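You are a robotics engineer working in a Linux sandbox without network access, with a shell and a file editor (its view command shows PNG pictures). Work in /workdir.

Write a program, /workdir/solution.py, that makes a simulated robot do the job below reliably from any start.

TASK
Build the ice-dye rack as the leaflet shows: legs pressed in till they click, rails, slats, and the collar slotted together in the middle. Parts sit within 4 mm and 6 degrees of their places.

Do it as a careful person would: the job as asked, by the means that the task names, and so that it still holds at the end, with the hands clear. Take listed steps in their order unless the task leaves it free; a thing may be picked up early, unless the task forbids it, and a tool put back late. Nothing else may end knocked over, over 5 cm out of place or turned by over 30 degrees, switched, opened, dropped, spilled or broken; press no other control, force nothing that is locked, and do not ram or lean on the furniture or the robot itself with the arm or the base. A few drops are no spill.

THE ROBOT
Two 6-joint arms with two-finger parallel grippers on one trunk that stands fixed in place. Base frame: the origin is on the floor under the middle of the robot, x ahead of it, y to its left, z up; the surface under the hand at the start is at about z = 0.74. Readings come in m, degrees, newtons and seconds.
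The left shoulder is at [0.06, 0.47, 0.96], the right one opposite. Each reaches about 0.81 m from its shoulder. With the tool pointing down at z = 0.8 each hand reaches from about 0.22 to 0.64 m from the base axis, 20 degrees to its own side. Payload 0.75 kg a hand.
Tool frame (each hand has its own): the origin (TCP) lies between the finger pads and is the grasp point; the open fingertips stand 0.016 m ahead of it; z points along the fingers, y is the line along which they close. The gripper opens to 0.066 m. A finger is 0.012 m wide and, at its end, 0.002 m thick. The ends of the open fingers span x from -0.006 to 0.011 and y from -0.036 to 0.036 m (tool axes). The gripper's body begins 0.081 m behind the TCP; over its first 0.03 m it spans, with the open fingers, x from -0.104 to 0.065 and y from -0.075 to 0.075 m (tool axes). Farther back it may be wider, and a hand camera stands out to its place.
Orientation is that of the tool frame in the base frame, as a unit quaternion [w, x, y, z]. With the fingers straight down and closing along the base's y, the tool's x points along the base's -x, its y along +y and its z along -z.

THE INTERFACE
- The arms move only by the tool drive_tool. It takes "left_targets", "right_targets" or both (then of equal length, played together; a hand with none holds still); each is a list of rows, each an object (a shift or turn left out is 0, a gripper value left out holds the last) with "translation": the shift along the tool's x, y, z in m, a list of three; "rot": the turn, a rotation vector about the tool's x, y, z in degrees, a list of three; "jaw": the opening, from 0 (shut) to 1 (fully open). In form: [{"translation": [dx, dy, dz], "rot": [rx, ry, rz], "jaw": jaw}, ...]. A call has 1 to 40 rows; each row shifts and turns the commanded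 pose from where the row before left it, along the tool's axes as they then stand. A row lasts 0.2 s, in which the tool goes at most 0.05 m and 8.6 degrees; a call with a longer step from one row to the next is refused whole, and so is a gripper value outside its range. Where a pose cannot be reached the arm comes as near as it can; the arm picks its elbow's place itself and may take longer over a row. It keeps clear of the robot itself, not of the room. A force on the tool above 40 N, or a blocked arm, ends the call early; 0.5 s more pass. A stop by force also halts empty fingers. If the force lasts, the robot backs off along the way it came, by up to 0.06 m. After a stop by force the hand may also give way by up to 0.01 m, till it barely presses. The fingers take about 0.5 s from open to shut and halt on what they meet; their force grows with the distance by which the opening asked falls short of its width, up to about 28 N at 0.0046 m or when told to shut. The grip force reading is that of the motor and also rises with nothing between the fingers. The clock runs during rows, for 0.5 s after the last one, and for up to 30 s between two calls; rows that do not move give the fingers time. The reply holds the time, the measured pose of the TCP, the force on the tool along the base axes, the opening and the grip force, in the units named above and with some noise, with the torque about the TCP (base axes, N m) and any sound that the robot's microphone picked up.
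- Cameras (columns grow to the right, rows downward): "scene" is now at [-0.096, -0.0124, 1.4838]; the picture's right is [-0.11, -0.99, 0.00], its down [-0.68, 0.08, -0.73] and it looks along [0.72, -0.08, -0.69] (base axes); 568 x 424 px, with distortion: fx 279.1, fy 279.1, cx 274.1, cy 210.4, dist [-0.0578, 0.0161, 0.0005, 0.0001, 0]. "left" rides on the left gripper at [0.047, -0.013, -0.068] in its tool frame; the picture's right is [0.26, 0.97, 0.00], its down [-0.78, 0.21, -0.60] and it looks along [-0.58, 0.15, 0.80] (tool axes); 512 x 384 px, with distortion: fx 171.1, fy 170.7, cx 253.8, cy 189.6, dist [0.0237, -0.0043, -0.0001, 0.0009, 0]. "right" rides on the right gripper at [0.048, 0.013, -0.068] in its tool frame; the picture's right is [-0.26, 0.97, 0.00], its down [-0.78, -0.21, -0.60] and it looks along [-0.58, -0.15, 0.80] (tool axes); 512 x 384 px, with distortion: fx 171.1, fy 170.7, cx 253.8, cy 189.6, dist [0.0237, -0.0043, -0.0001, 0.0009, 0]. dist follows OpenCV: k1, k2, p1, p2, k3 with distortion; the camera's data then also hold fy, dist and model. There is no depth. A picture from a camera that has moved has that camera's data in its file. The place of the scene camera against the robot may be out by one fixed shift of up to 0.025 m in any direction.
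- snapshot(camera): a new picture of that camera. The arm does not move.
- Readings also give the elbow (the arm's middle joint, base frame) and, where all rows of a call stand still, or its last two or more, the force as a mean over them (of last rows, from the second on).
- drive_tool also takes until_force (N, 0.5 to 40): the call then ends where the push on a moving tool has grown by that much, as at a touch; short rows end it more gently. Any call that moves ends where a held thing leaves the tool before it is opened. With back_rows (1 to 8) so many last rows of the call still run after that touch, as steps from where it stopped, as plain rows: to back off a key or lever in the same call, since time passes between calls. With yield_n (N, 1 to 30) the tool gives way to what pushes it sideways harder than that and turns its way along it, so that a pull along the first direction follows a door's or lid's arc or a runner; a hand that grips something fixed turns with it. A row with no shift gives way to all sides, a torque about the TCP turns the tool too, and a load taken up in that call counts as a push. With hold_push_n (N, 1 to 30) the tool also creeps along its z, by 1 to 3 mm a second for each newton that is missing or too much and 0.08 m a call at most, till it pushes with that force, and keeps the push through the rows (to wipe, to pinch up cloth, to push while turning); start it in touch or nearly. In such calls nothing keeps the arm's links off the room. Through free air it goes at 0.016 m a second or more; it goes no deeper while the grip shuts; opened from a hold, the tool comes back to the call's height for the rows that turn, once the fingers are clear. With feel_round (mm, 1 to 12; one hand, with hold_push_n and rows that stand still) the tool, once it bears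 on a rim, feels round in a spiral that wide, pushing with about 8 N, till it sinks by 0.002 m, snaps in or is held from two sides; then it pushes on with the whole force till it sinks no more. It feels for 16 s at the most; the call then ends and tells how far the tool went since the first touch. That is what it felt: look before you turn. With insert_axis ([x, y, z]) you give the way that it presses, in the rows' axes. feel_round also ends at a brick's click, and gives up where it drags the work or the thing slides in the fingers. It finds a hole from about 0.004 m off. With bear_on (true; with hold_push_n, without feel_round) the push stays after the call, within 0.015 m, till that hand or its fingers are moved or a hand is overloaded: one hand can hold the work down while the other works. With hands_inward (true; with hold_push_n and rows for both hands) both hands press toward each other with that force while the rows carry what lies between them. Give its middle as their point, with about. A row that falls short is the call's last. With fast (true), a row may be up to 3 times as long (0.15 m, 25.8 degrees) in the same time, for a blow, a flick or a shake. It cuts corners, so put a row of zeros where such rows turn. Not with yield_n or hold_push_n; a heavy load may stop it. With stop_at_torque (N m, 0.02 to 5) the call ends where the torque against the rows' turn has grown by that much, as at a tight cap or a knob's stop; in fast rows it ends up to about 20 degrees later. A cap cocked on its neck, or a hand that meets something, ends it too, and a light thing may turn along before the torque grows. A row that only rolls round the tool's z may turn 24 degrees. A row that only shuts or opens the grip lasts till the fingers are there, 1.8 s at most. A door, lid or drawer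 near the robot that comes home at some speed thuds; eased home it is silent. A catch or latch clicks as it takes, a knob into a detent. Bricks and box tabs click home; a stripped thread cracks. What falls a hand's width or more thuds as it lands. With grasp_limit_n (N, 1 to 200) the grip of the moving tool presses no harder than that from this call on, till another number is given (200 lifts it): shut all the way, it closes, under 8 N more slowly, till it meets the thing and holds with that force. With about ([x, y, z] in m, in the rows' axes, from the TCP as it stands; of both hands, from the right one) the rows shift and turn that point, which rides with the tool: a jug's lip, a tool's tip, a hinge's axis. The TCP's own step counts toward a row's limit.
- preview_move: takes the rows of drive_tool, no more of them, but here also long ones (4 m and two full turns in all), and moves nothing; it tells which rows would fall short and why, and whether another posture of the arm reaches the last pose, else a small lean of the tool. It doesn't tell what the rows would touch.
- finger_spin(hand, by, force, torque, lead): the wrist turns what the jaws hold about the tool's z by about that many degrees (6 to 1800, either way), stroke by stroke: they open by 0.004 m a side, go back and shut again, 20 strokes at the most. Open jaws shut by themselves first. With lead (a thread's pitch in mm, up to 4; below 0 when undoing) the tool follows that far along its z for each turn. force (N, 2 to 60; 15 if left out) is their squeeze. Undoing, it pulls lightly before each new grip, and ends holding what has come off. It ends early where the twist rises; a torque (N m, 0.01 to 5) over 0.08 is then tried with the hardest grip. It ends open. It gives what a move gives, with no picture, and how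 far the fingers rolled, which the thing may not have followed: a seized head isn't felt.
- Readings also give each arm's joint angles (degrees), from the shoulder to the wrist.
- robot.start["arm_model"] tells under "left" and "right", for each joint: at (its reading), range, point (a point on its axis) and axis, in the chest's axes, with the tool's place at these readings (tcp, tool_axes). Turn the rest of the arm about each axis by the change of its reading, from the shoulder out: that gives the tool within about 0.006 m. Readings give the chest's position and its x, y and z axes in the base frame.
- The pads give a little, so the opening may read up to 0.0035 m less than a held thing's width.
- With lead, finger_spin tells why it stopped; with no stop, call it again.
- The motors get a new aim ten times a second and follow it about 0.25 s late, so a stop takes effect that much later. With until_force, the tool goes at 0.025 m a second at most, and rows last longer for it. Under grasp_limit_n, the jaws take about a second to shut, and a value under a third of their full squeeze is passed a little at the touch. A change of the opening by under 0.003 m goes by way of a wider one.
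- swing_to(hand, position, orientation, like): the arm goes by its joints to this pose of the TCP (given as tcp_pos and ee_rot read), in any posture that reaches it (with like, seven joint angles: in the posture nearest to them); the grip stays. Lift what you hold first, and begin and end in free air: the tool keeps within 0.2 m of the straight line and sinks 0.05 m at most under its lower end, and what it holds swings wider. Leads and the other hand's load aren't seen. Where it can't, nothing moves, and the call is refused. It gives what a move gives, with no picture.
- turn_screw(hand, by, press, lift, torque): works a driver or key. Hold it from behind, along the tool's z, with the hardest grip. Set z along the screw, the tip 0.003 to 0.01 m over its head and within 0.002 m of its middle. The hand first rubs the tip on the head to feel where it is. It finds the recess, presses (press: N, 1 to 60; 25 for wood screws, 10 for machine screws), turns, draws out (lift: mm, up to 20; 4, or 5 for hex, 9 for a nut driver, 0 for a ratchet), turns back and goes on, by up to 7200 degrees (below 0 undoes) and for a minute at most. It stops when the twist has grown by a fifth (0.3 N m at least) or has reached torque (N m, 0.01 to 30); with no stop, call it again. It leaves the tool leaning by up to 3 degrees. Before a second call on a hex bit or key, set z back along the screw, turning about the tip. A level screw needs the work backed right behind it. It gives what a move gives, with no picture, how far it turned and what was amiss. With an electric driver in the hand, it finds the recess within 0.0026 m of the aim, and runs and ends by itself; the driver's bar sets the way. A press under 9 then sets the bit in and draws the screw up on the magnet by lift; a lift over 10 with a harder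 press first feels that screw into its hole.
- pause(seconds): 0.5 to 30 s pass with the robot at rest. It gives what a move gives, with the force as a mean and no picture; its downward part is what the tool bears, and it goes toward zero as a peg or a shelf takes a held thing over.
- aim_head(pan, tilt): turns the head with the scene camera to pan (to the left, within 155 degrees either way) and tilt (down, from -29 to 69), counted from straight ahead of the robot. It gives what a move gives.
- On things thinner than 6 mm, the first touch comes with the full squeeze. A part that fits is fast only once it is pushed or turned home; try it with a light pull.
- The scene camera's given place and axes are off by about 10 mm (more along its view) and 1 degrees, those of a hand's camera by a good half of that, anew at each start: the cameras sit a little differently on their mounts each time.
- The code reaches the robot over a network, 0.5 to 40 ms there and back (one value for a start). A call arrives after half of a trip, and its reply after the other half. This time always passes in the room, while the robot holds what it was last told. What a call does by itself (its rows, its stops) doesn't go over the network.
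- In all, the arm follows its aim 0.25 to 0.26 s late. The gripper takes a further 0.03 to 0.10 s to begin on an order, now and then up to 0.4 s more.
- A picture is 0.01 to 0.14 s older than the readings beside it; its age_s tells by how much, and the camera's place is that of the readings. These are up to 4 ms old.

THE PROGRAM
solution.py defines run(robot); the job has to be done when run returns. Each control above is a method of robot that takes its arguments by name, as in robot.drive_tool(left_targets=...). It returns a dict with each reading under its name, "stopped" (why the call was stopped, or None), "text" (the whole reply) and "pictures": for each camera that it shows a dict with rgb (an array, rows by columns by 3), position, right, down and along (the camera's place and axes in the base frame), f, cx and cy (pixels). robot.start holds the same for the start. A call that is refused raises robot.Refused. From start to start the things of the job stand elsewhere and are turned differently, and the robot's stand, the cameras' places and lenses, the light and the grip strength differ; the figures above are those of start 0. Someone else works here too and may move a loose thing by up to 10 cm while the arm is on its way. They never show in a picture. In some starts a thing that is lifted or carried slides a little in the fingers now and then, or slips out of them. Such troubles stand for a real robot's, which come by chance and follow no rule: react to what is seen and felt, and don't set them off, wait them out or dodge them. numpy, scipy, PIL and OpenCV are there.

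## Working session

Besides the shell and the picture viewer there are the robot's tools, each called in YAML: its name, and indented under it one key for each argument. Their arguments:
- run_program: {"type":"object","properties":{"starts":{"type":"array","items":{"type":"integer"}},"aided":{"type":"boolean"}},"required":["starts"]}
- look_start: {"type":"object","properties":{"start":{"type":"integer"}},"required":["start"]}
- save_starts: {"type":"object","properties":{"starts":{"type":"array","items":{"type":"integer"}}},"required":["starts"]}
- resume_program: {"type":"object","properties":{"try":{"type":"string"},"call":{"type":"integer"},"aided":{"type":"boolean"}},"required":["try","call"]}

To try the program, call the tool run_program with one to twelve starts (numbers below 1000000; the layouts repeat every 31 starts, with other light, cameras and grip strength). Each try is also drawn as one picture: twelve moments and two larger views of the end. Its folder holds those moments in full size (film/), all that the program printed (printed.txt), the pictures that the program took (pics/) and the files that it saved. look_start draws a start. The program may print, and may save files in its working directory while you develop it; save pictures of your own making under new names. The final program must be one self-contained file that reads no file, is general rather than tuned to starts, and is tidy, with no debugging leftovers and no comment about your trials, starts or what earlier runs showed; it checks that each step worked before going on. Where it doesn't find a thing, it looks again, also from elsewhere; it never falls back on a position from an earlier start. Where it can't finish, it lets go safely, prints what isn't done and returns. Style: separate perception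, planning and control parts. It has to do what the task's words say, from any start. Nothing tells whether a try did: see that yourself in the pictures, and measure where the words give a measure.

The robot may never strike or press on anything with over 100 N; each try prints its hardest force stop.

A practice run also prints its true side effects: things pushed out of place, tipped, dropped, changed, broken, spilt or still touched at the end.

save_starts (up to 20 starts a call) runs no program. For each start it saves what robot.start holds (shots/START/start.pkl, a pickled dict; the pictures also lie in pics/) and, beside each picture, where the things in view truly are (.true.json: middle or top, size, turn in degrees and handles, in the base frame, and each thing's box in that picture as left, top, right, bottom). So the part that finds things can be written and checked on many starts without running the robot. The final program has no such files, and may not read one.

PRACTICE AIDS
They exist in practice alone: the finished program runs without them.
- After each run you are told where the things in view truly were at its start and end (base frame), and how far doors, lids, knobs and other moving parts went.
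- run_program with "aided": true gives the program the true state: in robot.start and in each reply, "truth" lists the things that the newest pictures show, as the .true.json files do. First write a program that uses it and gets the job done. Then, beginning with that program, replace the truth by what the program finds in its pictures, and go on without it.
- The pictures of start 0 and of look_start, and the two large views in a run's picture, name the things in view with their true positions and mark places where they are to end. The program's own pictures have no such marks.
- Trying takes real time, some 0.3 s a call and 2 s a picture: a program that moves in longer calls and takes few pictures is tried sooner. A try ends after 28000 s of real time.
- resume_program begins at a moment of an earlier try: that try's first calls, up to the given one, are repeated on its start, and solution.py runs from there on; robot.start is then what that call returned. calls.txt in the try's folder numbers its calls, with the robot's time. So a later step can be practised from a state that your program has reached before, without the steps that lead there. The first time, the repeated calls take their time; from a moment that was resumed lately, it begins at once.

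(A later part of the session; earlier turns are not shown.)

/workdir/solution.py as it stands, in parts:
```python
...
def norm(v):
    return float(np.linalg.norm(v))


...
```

View /workdir/runs/039_start1000/film.png

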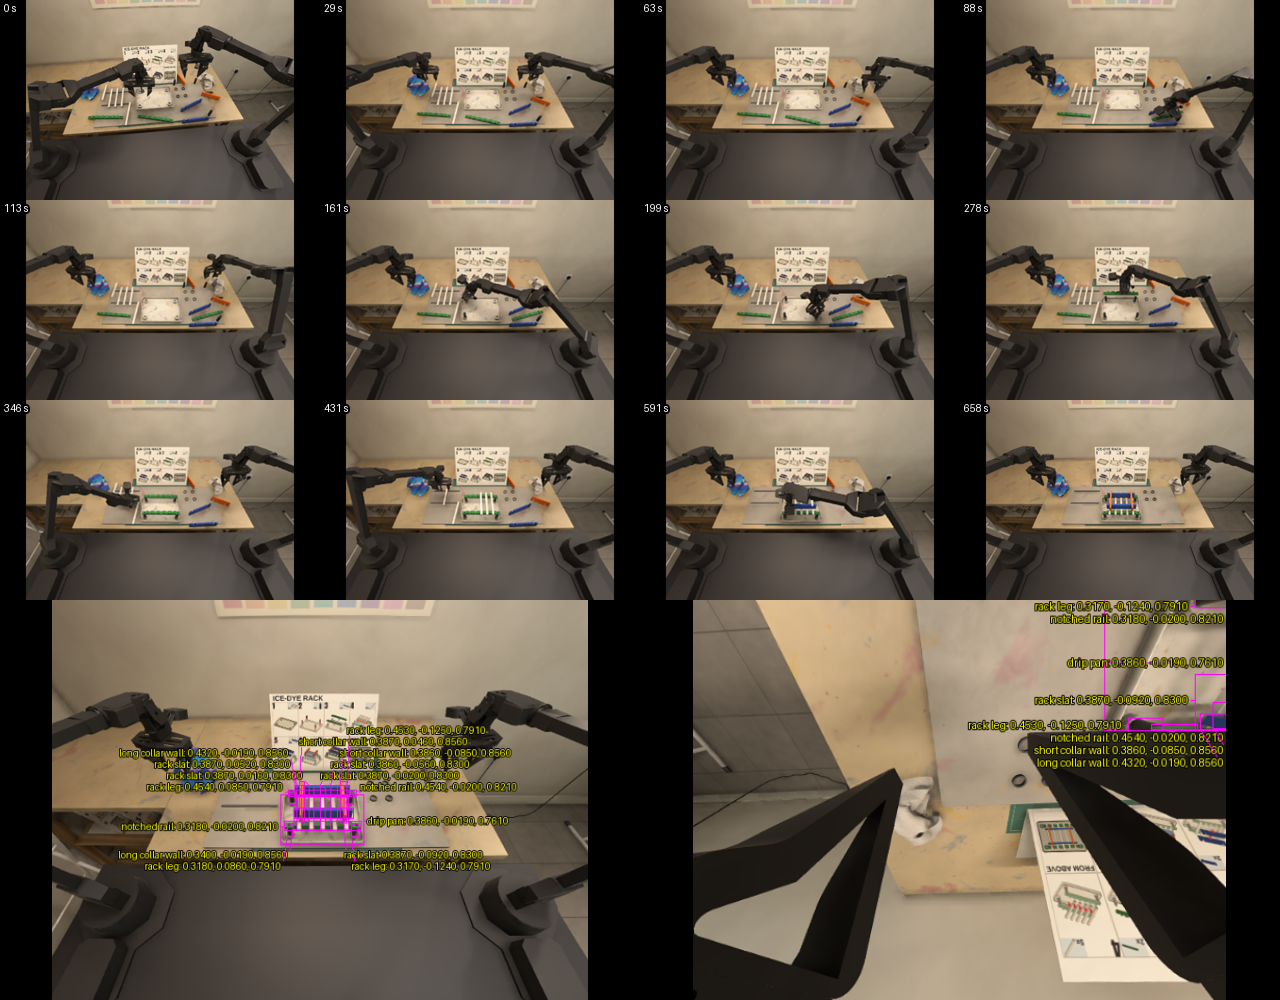

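```bash
cd /workdir; grep -l "truly" runs/039_start1000/* 2>/dev/null; head -5 runs/039_start1000/calls.txt | cut -c1-200; cat runs/039_start1000/printed.txt
cat > tmp/ends039.txt <<'EOF'
1000|pan .386 -.019 .761 -90;rail .318 -.02 .821 -90;rail .454 -.02 .821 -90;slat .387 -.02 .83 90;slat .386 -.056 .83 90;slat .387 .016 .83 -90;slat .387 -.092 .83 -90;slat .387 .052 .83 90;long .34 -.019 .856 89;short .386 -.085 .856 180;long .432 -.019 .856 -91;short .387 .046 .856 180;leg .317 -.124 .791 0;leg .454 .085 .791 0;leg .318 .086 .791 0;leg .453 -.125 .791 0
1003|pan .38 -.041 .761 -91;rail .313 -.04 .821 89;rail .449 -.041 .821 -90;slat .382 -.041 .83 90;slat .38 -.005 .83 -90;slat .381 .032 .83 90;slat .38 -.077 .83 -90;slat .378 -.112 .83 -90;long .334 -.041 .856 -91;short .379 -.107 .856 180;long .426 -.042 .856 -91;short .381 .025 .856 -1;leg .449 .063 .791 0;leg .311 -.146 .791 0;leg .447 -.147 .791 0;leg .313 .064 .791 0
1006|pan .408 -.063 .761 168;rail .393 -.13 .821 168;rail .421 .003 .821 -12;slat .442 -.072 .83 168;slat .337 -.047 .83 168;slat .372 -.055 .83 168;slat .478 -.078 .83 168;slat .407 -.062 .83 -12;long .418 -.017 .856 -11;short .343 -.049 .856 77;long .398 -.107 .856 -11;short .473 -.075 .856 -102;leg .524 -.018 .791 0;leg .496 -.151 .791 0;leg .319 .026 .791 0;leg .291 -.107 .791 0
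1009|pan .432 .01 .761 -91;rail .364 .01 .821 -91;rail .5 .008 .821 89;slat .432 .009 .83 -91;slat .433 .045 .83 89;slat .434 .081 .83 -91;slat .432 -.063 .83 -91;slat .433 -.027 .83 -91;long .478 .009 .856 89;short .434 .075 .856 -1;long .386 .01 .856 89;short .431 -.056 .856 -1;leg .366 .115 .791 0;leg .499 -.096 .791 0;leg .502 .114 .791 0;leg .363 -.095 .791 0
1012|pan .437 -.067 .761 -1;rail .436 -.136 .821 179;rail .439 .001 .821 179;slat .51 -.07 .83 179;slat .473 -.069 .83 179;slat .438 -.069 .83 179;slat .365 -.065 .83 178;slat .401 -.066 .83 179;long .439 -.021 .856 178;short .372 -.065 .856 -91;long .437 -.113 .856 -2;short .504 -.069 .856 -92;leg .544 -.002 .791 0;leg .334 .003 .791 0;leg .331 -.133 .791 0;leg .541 -.138 .791 0
1015|pan .449 .068 .761 -89;rail .38 .066 .821 -89;rail .517 .069 .821 -88;slat .448 .14 .83 -89;slat .449 .032 .83 92;slat .452 -.004 .83 -88;slat .449 .067 .83 -88;slat .449 .104 .83 -88;long .403 .066 .856 92;short .446 .134 .856 1;long .495 .069 .856 -88;short .452 .002 .856 1;leg .514 .174 .791 0;leg .383 -.039 .791 0;leg .519 -.036 .791 0;leg .378 .171 .791 0
1018|pan .383 -.022 .761 -90;rail .452 -.024 .821 90;rail .316 -.022 .821 -90;slat .385 -.095 .83 90;slat .384 .013 .83 -91;slat .385 -.023 .83 -90;slat .384 .05 .83 -91;slat .382 -.059 .83 -91;long .337 -.022 .856 91;short .383 .043 .856 0;long .429 -.023 .856 91;short .384 -.088 .856 0;leg .315 -.127 .791 0;leg .316 .083 .791 0;leg .452 .082 .791 0;leg .451 -.128 .791 0
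1021|pan .433 .027 .761 -91;rail .502 .025 .821 -91;rail .365 .028 .821 -91;slat .433 .062 .83 -91;slat .433 -.009 .83 -91;slat .433 .026 .83 -91;slat .434 .099 .83 -91;slat .433 -.046 .83 -91;long .387 .027 .856 -91;short .432 -.04 .856 178;long .479 .025 .856 -91;short .435 .092 .856 179;leg .362 -.077 .791 0;leg .498 -.08 .791 0;leg .367 .133 .791 0;leg .503 .13 .791 0
1024|pan .468 -.124 .761 -92;rail .536 -.125 .821 -92;rail .401 -.122 .821 -92;slat .468 -.088 .83 89;slat .467 -.124 .83 89;slat .47 -.052 .83 87;slat .466 -.195 .83 89;slat .469 -.16 .83 89;long .515 -.126 .856 -91;short .47 -.058 .856 178;long .423 -.122 .856 89;short .468 -.189 .856 178;leg .404 -.017 .791 0;leg .397 -.227 .791 0;leg .533 -.231 .791 0;leg .539 -.021 .791 0
1027|pan .436 .012 .761 -88;rail .368 .009 .821 -87;rail .505 .015 .821 -88;slat .432 .084 .83 -87;slat .434 .049 .83 -87;slat .437 -.024 .83 -87;slat .437 .012 .83 -87;slat .439 -.06 .83 -87;long .39 .01 .856 91;short .438 -.054 .856 -178;long .482 .013 .856 92;short .435 .077 .856 2;leg .373 -.095 .791 0;leg .5 .12 .791 0;leg .364 .115 .791 0;leg .508 -.09 .791 0
EOF
cat > tmp/ends.py <<'EOF'
import sys, numpy as np, math
S={'leg':[(x,y) for x in(-105,105) for y in(-68,68)],'rail':[(0,68),(0,-68)],'slat':[(36*k,0) for k in range(-2,3)],'long':[(0,46),(0,-46)],'short':[(66,0),(-66,0)]}
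Z={'leg':791,'rail':821,'slat':830,'long':856,'short':856}; Y={'rail':0,'slat':0,'long':0,'short':90}
for line in open(sys.argv[1]):
    s,rest=line.strip().split('|'); R=[(w[0],np.array(w[1:4],float)*1000,float(w[4])) for w in (t.split() for t in rest.split(';'))]
    _,c,yaw=R[0]; th=math.radians(yaw); loc=lambda p,th:np.array([[math.cos(th),math.sin(th)],[-math.sin(th),math.cos(th)]])@(p-c)[:2]
    L=np.array([loc(p,th) for k,p,_ in R if k=='leg']); N=np.sign(L)*(105,68); d=L-N; th+=np.sum(N[:,0]*d[:,1]-N[:,1]*d[:,0])/np.sum(N**2)
    worst={}; used=set(); ang=0
    for k,p,y in R[1:]:
        q=loc(p,th); i=int(np.argmin([np.linalg.norm(q-a) for a in S[k]])); used.add((k,i))
        worst[k]=max(worst.get(k,0),math.hypot(np.linalg.norm(q-S[k][i]),p[2]-Z[k]))
        if k in Y: ang=max(ang,abs((y-math.degrees(th)-Y[k]+90)%180-90))
    print(s,'seats filled',len(used),'/15 worst mm',{k:round(v,1) for k,v in worst.items()},'worst deg %.1f'%ang)
EOF
python3 tmp/ends.py tmp/ends039.txt; cmp solution.py runs/039_start1000/solution.py && echo same-file
```

```text
runs/039_start1000/solution.py
1 1.1 s aim_head
2 1.8 s swing_to
3 2.6 s swing_to
4 4.3 s drive_tool
5 7.2 s drive_tool
The rack is built.
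1000 seats filled 15 /15 worst mm {'rail': 1.4, 'slat': 1.7, 'long': 0.3, 'short': 1.2, 'leg': 0.9} worst deg 0.7
1003 seats filled 15 /15 worst mm {'rail': 1.2, 'slat': 2.0, 'long': 0.6, 'short': 0.4, 'leg': 0.6} worst deg 0.5
1006 seats filled 15 /15 worst mm {'rail': 1.3, 'slat': 1.9, 'long': 1.1, 'short': 1.8, 'leg': 1.0} worst deg 1.0
1009 seats filled 15 /15 worst mm {'rail': 1.2, 'slat': 1.8, 'long': 0.6, 'short': 1.6, 'leg': 1.1} worst deg 0.3
1012 seats filled 15 /15 worst mm {'rail': 1.2, 'slat': 2.2, 'long': 1.1, 'short': 1.1, 'leg': 0.8} worst deg 0.7
1015 seats filled 15 /15 worst mm {'rail': 1.1, 'slat': 1.3, 'long': 0.9, 'short': 1.5, 'leg': 0.8} worst deg 0.7
1018 seats filled 15 /15 worst mm {'rail': 1.9, 'slat': 2.6, 'long': 0.7, 'short': 1.4, 'leg': 0.9} worst deg 1.3
1021 seats filled 15 /15 worst mm {'rail': 1.1, 'slat': 2.0, 'long': 1.1, 'short': 1.2, 'leg': 0.8} worst deg 0.7
1024 seats filled 15 /15 worst mm {'rail': 1.1, 'slat': 2.1, 'long': 1.2, 'short': 2.2, 'leg': 0.8} worst deg 1.3
1027 seats filled 15 /15 worst mm {'rail': 1.1, 'slat': 1.2, 'long': 0.8, 'short': 1.9, 'leg': 1.0} worst deg 1.3
same-file
```

```bash
cd /workdir; cat src/j_job.py; for d in runs/039_*; do echo "== $d $(grep -c . $d/calls.txt) $(ls $d/film | wc -l)"; grep -i -o "thud[a-z]*\|pop\b\|snap\b\|left the tool\|slip[a-z]*" $d/calls.txt | sort | uniq -c | tr '\n' ' '; echo; done; ls runs/039_start1012/film
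```

```text
# ======================================================================================
# The job
# ======================================================================================
class Builder:
    """Does one move at a time, each chosen from what is known to be done so far."""
    SURVEY = [(0.34, 0.30, 0.96, 0, 0), (0.50, 0.31, 0.94, 0, 15), (0.44, 0.08, 0.94, 20, 15)]
    TABLE_POINTS = [(0.32, 0.0), (0.33, -0.3), (0.5, -0.5), (0.68, -0.32), (0.5, -0.25), (0.66, 0.0), (0.48, 0.0),
                    (0.33, 0.3), (0.5, 0.25), (0.68, 0.3), (0.5, 0.45)]
    TOLERANCE = {'rail': (2.4, 1.6), 'slat': (2.0, 1.2), 'long wall': (1.8, 2.0), 'short wall': (2.6, 2.5)}  # mm, degrees
    MOVES, SEARCHES, STOPS = 150, 3, 8

    def __init__(self, robot):
        self.robot, self.belief = robot, Belief(robot.start)
        self.eyes, self.planner, self.motion = Eyes(robot, self.belief), Planner(self.belief), Motion(robot, self.belief)
        self.skills = Skills(self.belief, self.eyes, self.planner, self.motion)
        self.seats = leaflet_seats(self.belief.pan)
        self.rng = np.random.default_rng(0)
        self.surveyed = self.reviewed = self.pan_goal = None
        self.pan_moves = 0
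        self.redone, self.losses, self.rethinks = (collections.Counter() for _ in range(3))

    def build(self):
        """A stop, or a calculation that has no answer, ends the move at hand; only many in a row end the job."""
        stops = 0
        for _ in range(self.MOVES):
            try:
                if stops == self.STOPS or not self.next_move():
                    return
                stops = 0
            except (Stopped, ValueError):
                self.reviewed, stops = None, stops + 1
                with contextlib.suppress(Stopped):
                    self.skills.recover()

    def next_move(self):
        """Does the next thing that is due. Returns False when nothing is left that can be done."""
        belief, seats = self.belief, self.open_seats()
        step = seats[0].step if seats else None
        doubtful = [part for part in belief.parts if part.seat and not self.in_place(part, part.seat, 2.0)]
        if not self.surveyed:
            self.survey()
        elif belief.held():
            self.put_down(belief.held())
        elif self.motion.pops:
            self.unclick(self.motion.pops.pop())
        elif doubtful:
            self.confirm(doubtful[0], doubtful[0].seat, 2.0)
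        elif belief.board.lost or belief.pan.lost or belief.strayed():
            return self.search()
        elif self.reviewed != (step,) and step != self.seats[0].step:
            self.review(step)
        elif seats:
            return (self.arrange_pan() or self.clear_rack(seats[0]) or self.free_shut_in(seats) or any(map(self.space_walls, seats))
                    or self.fill([seat for seat in seats if seat.step == step]) or self.rethink())
        else:
            return False
        return True

    def open_seats(self):
        taken = [part.seat for part in self.belief.parts]
        return [seat for seat in self.seats if seat not in taken]

    # ---- finding the parts ---------------------------------------------------------
    def survey(self):
        """A look from the head, then closer ones from both hands, which also show how each arm is off."""
        motion, eyes = self.motion, self.eyes
        self.robot.aim_head(pan=0, tilt=50)
        for hand in HANDS:
            motion.anchor(hand)
        self.skills.draw_in()
        self.skills.park(*HANDS)
        eyes.sweep('scene', COUNTS)
        for place in self.SURVEY:
            for group in [HANDS] if place[1] > 0.2 else [HANDS[:1], HANDS[1:]]:
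                goals = {hand: tool_pose(hand, *(place if hand in group else Skills.PARKED)) for hand in HANDS}
                motion.follow({hand: [motion.joints(hand, T)] for hand, T in goals.items()}, FULL_OPENING, rest=2)
                for hand, data in [(hand, eyes.shoot(hand)) for hand in group]:
                    eyes.study(hand, data, self.belief.parts, list(COUNTS)[1:])
        self.surveyed = True
        self.search()

    def search(self):
        """Looks for missing parts where they were last seen, from the head, round the rack, and then all over the table."""
        belief = self.belief
        lost = belief.strayed()
        self.losses.update(lost)
        elusive = [part for part in lost if self.losses[part] % 2 == 0 and part is not belief.pan]
        skip = self.rng.integers(3) if belief.vain_searches or elusive else 0
        near = [self.views_of(belief.pose(part)[:2, 3], skip) for part in lost]
        rack = [self.views_of(belief.pose(belief.pan)[:2, 3], skip)] if any(part.seat for part in belief.parts) else []
        table = [self.views_of(place, skip) for place in self.TABLE_POINTS]
        for part in elusive:
            belief.mislay(part)
        for views in near * 2 + [None] + near + rack * 2 + table:
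            if not belief.missing():
                break
            if views is None:
                self.skills.park(*HANDS)
                self.eyes.sweep('scene', belief.missing())
            elif view := next(views, None):
                self.skills.visit(*view)
                self.eyes.sweep(view[0], belief.missing())
        for part in belief.parts[2:]:
            if part.lost and not part.seat:
                belief.forget(part)
        belief.vain_searches = belief.vain_searches + 1 if belief.missing() else 0
        return not (belief.pan.lost or belief.board.lost) or belief.vain_searches < self.SEARCHES

    def views_of(self, place, skip):
        """Views of a place on the table, or on the rack if that stands there. So many of the easiest are left till last."""
        built = [self.belief.pose(part)[:3, 3] for part in self.belief.parts if part.seat]
        z = max([point[2] for point in built if norm(point[:2] - place) < 0.14], default=BOARD_TOP)
        views = list(itertools.islice(self.planner.viewpoints(np.r_[place, z], 0.24), 4))
        yield from views[skip:] + views[:skip]

    def rethink(self):
        """With no move at hand, looks at everything afresh and allows for moving the pan again."""
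        self.rethinks[len(self.open_seats())] += 1
        if self.rethinks[len(self.open_seats())] > self.SEARCHES:
            return False
        for part in self.belief.loose(self.open_seats()[0].kind):
            self.belief.loosen(part, self.belief.wander(part))
            self.inspect(part)
        self.pan_moves, self.reviewed = 0, None
        return self.search()

    # ---- checking ------------------------------------------------------------------
    def in_place(self, part, seat, grace=0.0):
        """Whether a part is believed to sit in its seat.

        The marks are well inside what is allowed; they come nearer to it for a seat that has been done over.
        """
        if self.belief.is_fast(part):
            return True
        shift, turn = self.planner.off_seat(part, seat)
        marks = np.minimum(np.add(self.TOLERANCE[part.kind], (grace, grace / 2)), 3.1) + 0.25 * self.redone[seat]
        return not part.lost and shift < min(3.6, marks[0]) * MM and turn < min(5, marks[1]) * DEG

    def unclick(self, point):
        """A pop was heard with a hand at point: the nearest leg no longer counts as pressed in."""
        legs = [leg for leg in self.belief.of_kind('leg') if leg.seat]
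        for leg in sorted(legs, key=lambda leg: norm(self.belief.pose(leg)[:3, 3] - point))[:1]:
            leg.seat = None
            self.belief.attach(leg, None)
            self.belief.loosen(leg, self.belief.wander(leg))
            self.inspect(leg)

    def inspect(self, part, sides=1):
        """Looks at a part till it has shown well from so many sides, trying two more at the most."""
        point = self.belief.pose(part)[:3, 3]
        views = (view for reach in (0.2, 0.25) for view in self.planner.viewpoints(point, reach))
        for hand, T in itertools.islice(views, sides + 2):
            self.skills.visit(hand, T)
            match = self.eyes.sweep(hand).matches.get(part)
            sides -= bool(match and match.clear and match.seen > 0.35)
            if not sides:
                return

    def confirm(self, part, seat, grace):
        """Takes a fresh look at a part that seems to be off its seat, and acts if it is."""
        belief = self.belief
        if part.lost:
            belief.shift(part, belief.pose(seat.base) @ seat.nearest(part.local))
        belief.loosen(part, belief.wander(part))
        belief.pin(part, seat.base, seat.nearest(part.local), seat.grip() / 100)
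        self.inspect(part, 2)
        if self.planner.off_seat(part, seat)[1] < self.TOLERANCE[part.kind][1] * DEG:
            belief.pin(part, seat.base, seat.nearest(part.local), seat.grip())
        if not self.in_place(part, seat, grace):
            self.reseat(part, seat)

    def reseat(self, part, seat):
        """Eases a part into its seat if it is near enough; otherwise it counts as loose from now on."""
        belief, planner = self.belief, self.planner
        self.redone[seat] += 1
        easy = planner.can_ease(part, seat) and self.redone[seat] % 4
        plan = planner.direct(part, planner.spots(part), Seat(part.kind, belief.pose(part))) if easy else NO_PLAN
        if not plan.pick:
            part.seat = None
            belief.attach(part, None)
        elif way := self.skills.ease_in(part, plan.pick, seat):
            self.accept(part, seat, self.skills.release(part, way, seat))

    def review(self, step):
        """Looks the rack over from two sides before the next step is begun."""
        belief = self.belief
        built = [part for part in belief.parts if part.seat]
        for part in built:
            if not belief.is_fast(part):
                belief.loosen(part, 0.01 * belief.wander(part))
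        top = max(belief.pose(part)[2, 3] for part in built)
        for hand, T in itertools.islice(self.planner.viewpoints(np.r_[belief.pose(belief.pan)[:2, 3], top], 0.21), 2):
            self.skills.visit(hand, T)
            self.eyes.sweep(hand)
        self.reviewed = (step,)

    # ---- building ------------------------------------------------------------------
    def arrange_pan(self):
        """Brings the pan within easy reach, first clearing its way. Returns whether that took a move."""
        belief, planner, pan = self.belief, self.planner, self.belief.pan
        if self.pan_moves == 0:
            self.pan_goal = planner.pan_place(self.open_seats())
        self.pan_moves += 1
        if self.pan_goal is not None and self.pan_moves < 12 and differs(belief.pose(pan), self.pan_goal, 14, 180):
            lane = np.vstack([apply(T, pan.shape.corners) for T in (belief.pose(pan), self.pan_goal)])
            for part in planner.in_the_way(self.pan_goal):
                if self.move(planner.aside(part, planner.spots(part), belief.pose(part)[:2, 3], [lane])):
                    return True
            plan = planner.direct(pan, planner.spots(pan), Seat('pan', self.pan_goal))
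            if plan.pick:
                self.skills.drag_pan(plan)
                self.inspect(pan)
                return True
        self.pan_goal = None
        return False

    def clear_rack(self, seat):
        """Sets aside the topmost thing on the rack that isn't due yet. Returns whether there was one."""
        belief, planner = self.belief, self.planner
        early = [part for part in belief.things() if part.seat and part.seat.step > seat.step]
        early += [part for part in belief.loose() if part.kind != seat.kind and planner.over_pan(part)]
        early.sort(key=lambda part: (-belief.pose(part)[2, 3] - 0.01 * (part.kind == 'short wall')))
        return any(self.move(planner.aside(part, planner.spots(part), belief.pose(part)[:2, 3])) for part in early)

    def free_shut_in(self, seats):
        """Fetches a part that the growing rack would shut in. Returns whether there was one."""
        belief, planner = self.belief, self.planner
        for part in planner.shut_in(seats):
            if self.move(planner.aside(part, planner.spots(part), (0.38, math.copysign(0.33, belief.pose(part)[1, 3])))):
                return True
        return False

    def space_walls(self, seat):
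        """Rights a long wall if the two stand too wide or narrow for this seat. Returns whether that took a move."""
        excess = {wall: abs(slot[0]) / MM - 46 for wall, slot in self.planner.slots(seat).items()}
        if len(excess) < 2 or abs(sum(excess.values())) < 2.4 + 0.5 * sum(self.redone[wall.seat] for wall in excess):
            return False
        wall = max(excess, key=lambda wall: abs(excess[wall]))
        self.reseat(wall, wall.seat)
        return True

    def fill(self, seats):
        """Fills one of the seats: with a part that lies on the rack if there is one, else the farthest seat first."""
        belief, planner = self.belief, self.planner
        loose = belief.loose(seats[0].kind)
        for parts, order in (([part for part in loose if planner.over_pan(part)], 1), (loose, -1)):
            if parts:
                middle = np.mean([belief.pose(part)[:3, 3] for part in parts], 0)
                for seat in sorted(seats, key=lambda seat: order * norm(planner.goal(seat)[:3, 3] - middle)):
                    if self.move(planner.choose(parts, seat)):
                        return True
        return any(self.move(planner.make_room(part)) for part in loose)

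    def move(self, plan):
        """Carries a plan out as far as it goes; next time, other grasps are preferred. Returns False if there is no plan."""
        if plan.pick:
            self.planner.mishaps[plan.part, plan.pick.grasp] += 0.3
            if self.skills.pick_up(plan.part, plan.pick):
                self.deliver(plan.part, plan.seat)
            if plan.part.lost:
                self.planner.mishaps[plan.part, plan.pick.grasp] += 0.7
                self.reviewed = None
        return bool(plan.pick)

    def deliver(self, part, seat):
        """Takes the held part to a seat, by way of the other hand if need be, and lets go of it there."""
        skills, misses = self.skills, 0
        for _ in range(7):
            plan = self.planner.transfer(part, skills.holding(part), seat) if skills.still_held(part) else NO_PLAN
            if not plan.pick or misses == (2 if part.kind == 'slat' else 4) or self.belief.pan.lost and seat.base:
                return
            if plan.taker:
                skills.hand_over(part, plan)
                continue
            offset = self.rng.normal(size=6) * (MM, MM, 0, 0, 0, 0.4 * DEG) * (misses > 1)
            if skills.lower(part, plan.place, seat, offset):
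                view = skills.release(part, plan.place, seat)
                return self.accept(part, seat, view) if seat.base else None
            misses += 1
            self.belief.loosen(self.belief.pan, 0.03 * self.belief.wander(self.belief.pan))
            self.belief.loosen(part, 0.2 * self.belief.wander(part))

    def accept(self, part, seat, view):
        """Has a part that was just let go of confirmed, unless it is plainly seen to sit well."""
        match = view.matches.get(part)
        if part.kind != 'leg' and not (match and match.good and self.in_place(part, seat)):
            self.confirm(part, seat, 0.4)
        if not self.open_seats():
            self.reviewed = None

    def put_down(self, part):
        """Sets a held part down on a free place."""
        plan = self.planner.aside(part, self.skills.holding(part), self.belief.pose(part)[:2, 3])
        if plan.pick:
            self.deliver(part, plan.seat)
        if self.belief.held():
            self.skills.let_go(part)

    def finish(self):
        """Lets go, takes the hands clear, and says what isn't done."""
        with contextlib.suppress(Stopped):
            if self.belief.held():
                self.put_down(self.belief.held())
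            self.skills.park(*HANDS)
        undone = collections.Counter(seat.kind for seat in self.open_seats())
        print('Not done: ' + ', '.join(f'{count} x {kind}' for kind, count in undone.items()) if undone else 'The rack is built.')


def run(robot):
    builder = Builder(robot)
    try:
        builder.build()
    except Exception as error:
        print(f'Cannot go on: {error!r}')
    builder.finish()
== runs/039_start1000 591 12

== runs/039_start1003 682 12

== runs/039_start1006 559 12

== runs/039_start1009 653 12

== runs/039_start1012 934 12

== runs/039_start1015 583 12

== runs/039_start1018 726 12

== runs/039_start1021 711 12

== runs/039_start1024 720 12

== runs/039_start1027 857 12

00_0s.png
01_45s.png
02_83s.png
03_122s.png
04_177s.png
05_246s.png
06_339s.png
07_472s.png
08_654s.png
09_769s.png
10_898s.png
11_1050s.png
```

View /workdir/runs/039_start1012/film.png

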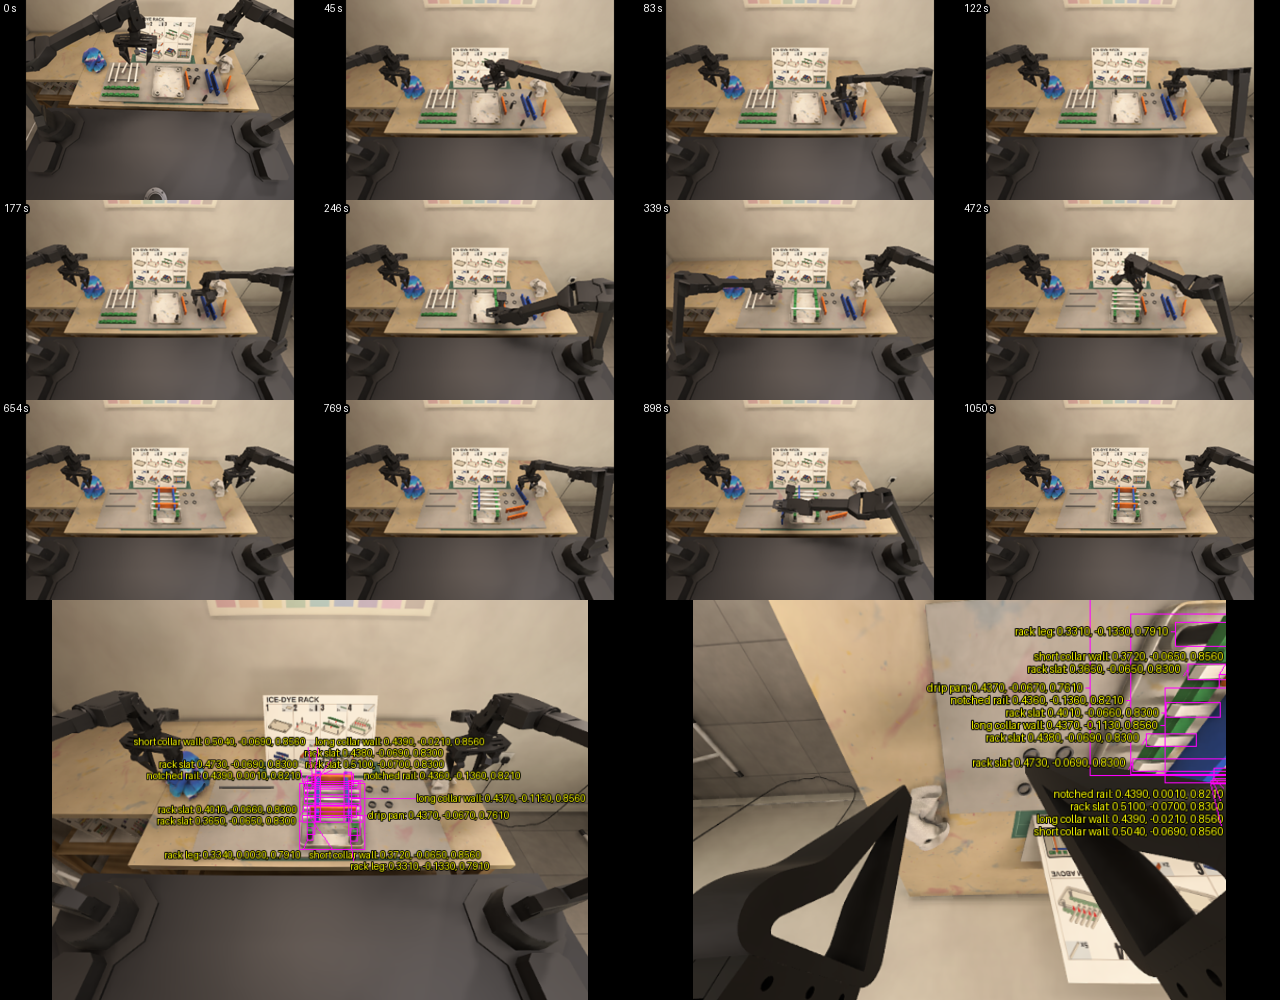

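```bash
cd /workdir; cat src/i_skills.py; ls runs/039_start1012/pics | head; ls runs/039_start1012/pics | wc -l; df -h . | tail -1
```

```text
# ======================================================================================
# Control, part 2: taking, handing over, lowering and letting go
# ======================================================================================
def tool_pose(hand, x, y, z, inward=0, pitch=0):
    """A pose on the hand's own side, with the fingers turned inward and pitched forward from straight down."""
    side = 1 if hand == 'left' else -1
    return pose((x, side * y, z), rot(EZ * -side * inward * DEG) @ rot(EY * -pitch * DEG) @ TOOL_DOWN)


def differs(A, B, shift, turn):
    """Whether two poses differ by more than so many mm or degrees."""
    change = difference(A, B)
    return norm(change[:3]) > shift * MM or norm(change[3:]) > turn * DEG


class Approach:
    """A hand's way to a goal. tool(level) is its pose level short of the goal; points() ride with the tool.

    The soft joints are most exact in small steps that all go one way, so it never steps back.
    An upward force of more than TOUCH newtons is more than their friction accounts for.
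    """
    TOUCH = 5.0

    def __init__(self, motion, hand, tool, points):
        self.motion, self.hand, self.tool, self.points = motion, hand, tool, points
        self.level, self.up = 0.0, unit((tool(1) - tool(0.5))[:3, 3])

    def _offsets(self):
        return apply(self.motion.belief.pose(self.hand), self.points()) - apply(self.tool(self.level), self.points())

    def height(self):
        return self.level + float((self._offsets() @ self.up).mean())

    def beside(self):
        return float(np.linalg.norm(cross(self._offsets(), self.up), axis=1).max())

    def jump(self, level, opening=None):
        self.level = level
        self.motion.line(self.hand, self.tool(level), opening, rest=1)

    def creep(self, low, step=3 * MM, slack=np.inf):
        """Steps on to the level low, and till the hand is within slack of it. Returns False at a touch."""
        stalls = 0
        while stalls < 5 and (self.level > low or self.height() > low + slack):
            height = self.height()
            self.level = min(self.level, max(low, min(self.level, height) - step, height - step - 4 * MM))
            self.motion.steer(self.hand, self.tool(self.level))
            if self.motion.upthrust(self.hand) * self.up[2] > self.TOUCH:
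                return False
            stalls = stalls + 1 if self.height() > height - 0.5 * MM else 0
        return True

    def settle(self, tolerance, tries=3):
        """Steers on the spot till the hand is in line."""
        for _ in range(tries):
            if self.beside() > tolerance:
                self.level = min(self.level, self.height())
                self.motion.steer(self.hand, self.tool(self.level))
        return self.beside() <= tolerance


class Skills:
    PARKED = (0.40, 0.398, 1.0, 12)
    PUSHES = {'leg': (4, 7, 10, 13, 16, 19), 'rail': (3,), 'slat': (), 'long wall': (), 'short wall': (2, 4)}

    def __init__(self, belief, eyes, planner, motion):
        self.belief, self.eyes, self.planner, self.motion = belief, eyes, planner, motion
        self.grasp = None

    # ---- moving --------------------------------------------------------------------
    def travel(self, hand, T, opening=None, rest=1):
        self.motion.anchor(hand)
        self.motion.forget_trim(hand)
        self.motion.follow({hand: self.planner.route(hand, self.motion.joints(hand, T))}, opening, rest)
        self.motion.anchor(hand)

    def park(self, *hands):
        for hand in sorted(hands, key=lambda hand: -self.belief.pose(hand)[2, 3]):
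            T = tool_pose(hand, *self.PARKED)
            if differs(self.belief.pose(hand), T, 40, 25):
                self.travel(hand, T, rest=0)

    def draw_in(self):
        """A left arm that is turned outward may have the airer between it and the table."""
        if self.belief.q['left'][0] > 5 * DEG:
            self.park('right')
            self.eyes.sweep('scene', ['board'])
            for q in [] if self.belief.board.lost else self.planner.way_in():
                self.motion.follow({'left': [q]})

    def visit(self, hand, T):
        """Takes an open hand to a place to look from."""
        self.park(OTHER[hand])
        self.travel(hand, T, FULL_OPENING, rest=2)

    def lift(self, hand, height, pace=0.015):
        self.motion.forget_trim(hand)
        self.motion.line(hand, shifted(self.belief.pose(hand), EZ * height), pace=pace)

    def recover(self):
        """After a stop: sees what is still held, frees the other fingers, and lifts low hands clear."""
        belief = self.belief
        self.motion.rest(HANDS[0], 3)
        part = belief.held()
        holder = part.parent if part and self.still_held(part) else None
        for hand in sorted(HANDS, key=lambda hand: hand == holder):
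            if hand != holder:
                self.motion.grip(hand, belief.gap[hand] / MM + 12)
            if belief.pose(hand)[2, 3] < 0.93:
                self.lift(hand, 0.06)

    # ---- taking --------------------------------------------------------------------
    def take(self, part, way):
        """Closes a hand on the part, looking twice on the way. Fails if the part isn't as the plan had it."""
        belief, motion, hand = self.belief, self.motion, way.hand
        planned = belief.pose(part)

        def tool(gap):
            return way.backed_off(belief.pose(part), gap)

        def as_planned():
            self.eyes.look(hand, part)
            return not part.lost and not differs(belief.pose(part), planned, 12, 10)

        wide = next((o for o in (FULL_OPENING, 48) if o > way.opening and self.planner.room(tool(0.06), o, part) > 8 * MM), way.opening)
        self.travel(hand, tool(0.07), wide)
        if not as_planned():
            return False
        approach = Approach(motion, hand, tool, lambda: [EZ * 0.012])
        approach.jump(0.026, way.opening)
        if as_planned():
            if approach.creep(0.014, 6 * MM):
                approach.settle((way.opening - way.grasp.width) * MM / 5)
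                approach.creep(0, 5 * MM, slack=2.5 * MM)
            if -4.5 * MM < approach.height() < SHORTFALL[part.kind] and approach.beside() < 4.5 * MM:
                excess = motion.grip(hand, 0) - way.grasp.width
                if -5 < excess < 2:
                    return True
                motion.grip(hand, way.opening)
                if excess < 0 and part.parent not in HANDS:
                    belief.mislay(part)
            belief.loosen(part, belief.wander(part))
            self.planner.mishaps[part, way.grasp] += 0.7
        motion.forget_trim(hand)
        motion.line(hand, way.backed_off(planned, 0.07))
        return False

    def hold(self, part, way):
        """The closed fingers centre and square the part; along them it stays as it was."""
        belief, grasp = self.belief, way.grasp
        change = difference(inv(belief.pose(way.hand)) @ way.backed_off(belief.pose(part), 0), np.eye(4))
        local = nudged(np.eye(4), change * (1, 0, 1, 0, 1, 0)) @ inv(way.symmetry @ grasp.T)
        arm, unsure = lever(local[:3, 3]), 1 if grasp.start is grasp.T else 2.5
        doubt = spread(np.array([1.0, 0.2, unsure]), np.array([0.5, 0.22 * SWIVEL[part.kind] * unsure, 0.3]))
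        belief.put(part, local, arm @ doubt @ arm.T, way.hand)
        part.seat = None
        self.grasp = Grasp(inv(local), way.symmetry[:3, :3] @ grasp.approach, grasp.width, slacks=grasp.slacks)

    def holding(self, part):
        """The held part as a source for the planner."""
        self.grasp.T = self.grasp.start = inv(part.local)
        return [Held(part.parent, self.grasp)]

    def still_held(self, part):
        """Whether the fingers still stand on the part; if not, it counts as lost below the hand."""
        if part.parent in HANDS and self.belief.gap[part.parent] / MM < self.grasp.width - 5:
            self.belief.mislay(part)
        return part.parent in HANDS

    def pick_up(self, part, way):
        self.park(OTHER[way.hand])
        if not self.take(part, way):
            return False
        self.hold(part, way)
        self.lift(way.hand, 0.06, pace=0.012)
        return self.still_held(part)

    def hand_over(self, part, plan):
        belief, motion, giver, grasp = self.belief, self.motion, part.parent, self.grasp
        self.travel(giver, plan.meeting @ inv(part.local))
        motion.steer(giver, plan.meeting @ inv(part.local), rest=2)
        belief.loosen(part, 0.1 * belief.wander(part))
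        self.eyes.look(giver, part)
        if self.still_held(part) and self.take(part, plan.taker):
            away = -belief.pose(part)[:3, :3] @ grasp.approach
            self.hold(part, plan.taker)
            motion.grip(giver, grasp.width + grasp.slacks[0][0])
            motion.forget_trim(giver)
            motion.line(giver, shifted(belief.pose(giver), away * 0.06))
            self.park(giver)
        else:
            self.planner.mishaps[part, plan.taker.grasp] += 0.3
            self.park(plan.taker.hand)

    def drag_pan(self, plan):
        """Pinches the pan's rim and slides the pan over the board."""
        belief, motion, pan, hand = self.belief, self.motion, self.belief.pan, plan.pick.hand
        self.park(OTHER[hand])
        if not self.take(pan, plan.pick):
            return
        start, way = belief.pose(hand), (plan.seat.T - belief.pose(pan))[:3, 3] * (1, 1, 0)
        with contextlib.suppress(Stopped):
            motion.line(hand, shifted(start, way + EZ * MM), pace=0.006, rest=1)
        motion.relax(hand)
        belief.shift(pan, shifted(belief.pose(pan), (belief.pose(hand) - start)[:3, 3] * (1, 1, 0)))
        belief.loosen(pan, belief.wander(pan))
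        motion.grip(hand, plan.pick.opening)
        self.lift(hand, 0.09)

    # ---- placing -------------------------------------------------------------------
    def way_down(self, part, way, seat, offset=np.zeros(6)):
        """The held part's way into a seat. Once it is guided, it takes what guides it along to the right place."""
        def tool(height):
            T = blend(self.belief.pose(seat.base) @ seat.T, self.planner.goal(seat), ramp(height, 4 * MM, 11 * MM))
            return nudged(T @ way.symmetry, offset + np.r_[EZ * height, 0, 0, 0]) @ inv(part.local)

        return Approach(self.motion, way.hand, tool, lambda: apply(part.local, part.shape.corners))

    def lower(self, part, way, seat, offset):
        """Lines the part up over its seat and lets it down. If it doesn't get home, it is lifted clear again."""
        belief, motion, hand = self.belief, self.motion, way.hand
        approach = self.way_down(part, way, seat, offset)
        hover = approach.tool(seat.entry + HOVER)
        self.travel(hand, hover)
        belief.loosen(part, 0.1 * belief.wander(part))
        self.eyes.look(hand, belief.pan, part)
        if not self.still_held(part) or belief.pan.lost or differs(approach.tool(seat.entry + HOVER), hover, 25, 8):
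            return False
        approach.jump(seat.entry + 0.021)
        if not seat.base:
            approach.creep(0, 6 * MM, slack=2 * MM)
            return self.still_held(part)
        self.eyes.look(hand, belief.pan)
        with contextlib.suppress(Stopped):
            if (self.fit if seat.entry else self.stand)(part, seat, approach):
                return self.still_held(part)
        motion.relax(hand)
        self.lift(hand, seat.entry + 0.015 - approach.height(), pace=0.008)
        return False

    def stand(self, part, seat, approach):
        """Brings a part that nothing guides down onto its place; a few times over, if it comes out beside it."""
        for tolerance in np.array([0.9, 1.1, 1.3, 2.0]) * MM:
            if approach.creep(4 * MM):
                approach.settle(tolerance, 2)
                approach.creep(MM, slack=2 * MM)
            if approach.beside() < tolerance or approach.height() > 5 * MM:
                break
            if tolerance < 2 * MM:
                approach.jump(0.016)
        return approach.height() < 5 * MM and approach.beside() < 2.5 * MM

    def fit(self, part, seat, approach):
        """Lets a part down into what guides it, and home. Returns whether it got there."""
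        self.motion.sounds.clear()
        if approach.creep(seat.entry + 3 * MM):
            if not approach.settle(1.3 * MM) and not approach.settle(3 * MM, 1):
                return False
            free = approach.creep(3 * MM)
            if part.kind == 'leg' and approach.height() < seat.guided:
                approach.jump(-2 * MM)
            elif free:
                approach.settle(1.5 * MM, 2)
                approach.creep(-1.5 * MM, slack=2.7 * MM)
        return self.press(part, seat, approach)

    def press(self, part, seat, approach):
        """Pushes a part harder and harder, as far as its kind allows, till it is home: a leg, till it clicks."""
        def home(slack):
            return 'snap' in self.motion.sounds if part.kind == 'leg' else approach.height() < slack

        for force in self.PUSHES[part.kind]:
            if home(3 * MM) or (force > 7 and approach.height() > seat.guided):
                break
            self.motion.bear(part.parent, force, self.belief.pose(part)[:3, 3])
        return home(3.5 * MM if part.kind == 'rail' else seat.guided)

    def ease_in(self, part, way, seat):
        """Takes a part that sits nearly right and slides it into place. Returns how it is held, or None."""
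        self.park(OTHER[way.hand])
        if self.take(part, way):
            symmetry = inv(seat.T) @ seat.nearest(inv(self.belief.pose(seat.base)) @ self.belief.pose(part))
            self.hold(part, way)
            way = Way(way.hand, self.grasp, symmetry, 0.0, way.opening)
            approach = self.way_down(part, way, seat)
            approach.level = approach.height()
            with contextlib.suppress(Stopped):
                approach.creep(MM)
                approach.settle(0.9 * MM, 6)
                self.press(part, seat, approach)
            return way

    def release(self, part, way, seat):
        """Lets go, draws the hand up, and looks whether the part has settled where it should."""
        belief, motion, hand = self.belief, self.motion, way.hand
        motion.relax(hand)
        belief.attach(part, seat.base)
        belief.loosen(part, 0.1 * belief.wander(part))
        belief.loosen(belief.pan, 0.02 * belief.wander(belief.pan))
        if seat.base:
            part.seat = seat
            belief.pin(part, seat.base, seat.nearest(part.local), seat.grip())
        motion.grip(hand, way.opening)
        self.lift(hand, 0.06)
        motion.follow({hand: []}, FULL_OPENING, rest=2)
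        return self.eyes.look(hand, belief.pan, part)

    def let_go(self, part):
        """The last resort for a part with no place to go: it is lowered where the hand parks, and let go of."""
        hand = part.parent
        self.park(hand)
        bodies = (part.shape, part.local), (make_gripper(66), np.eye(4))
        with contextlib.suppress(Stopped):
            for _ in range(20):
                gap = min(self.planner.gap_to_things(shape, self.belief.pose(hand) @ T, [], 0.06) for shape, T in bodies)
                if gap < 0.012:
                    break
                self.lift(hand, 0.008 - gap)
        self.motion.grip(hand, FULL_OPENING)
        self.belief.mislay(part)
        self.lift(hand, 0.08)
000_left.json
000_left.png
000_right.json
000_right.png
000_scene.json
000_scene.png
007_scene.json
007_scene.png
010_left.json
010_left.png
334
/dev/vda        252G   16G   66G  20% /
```

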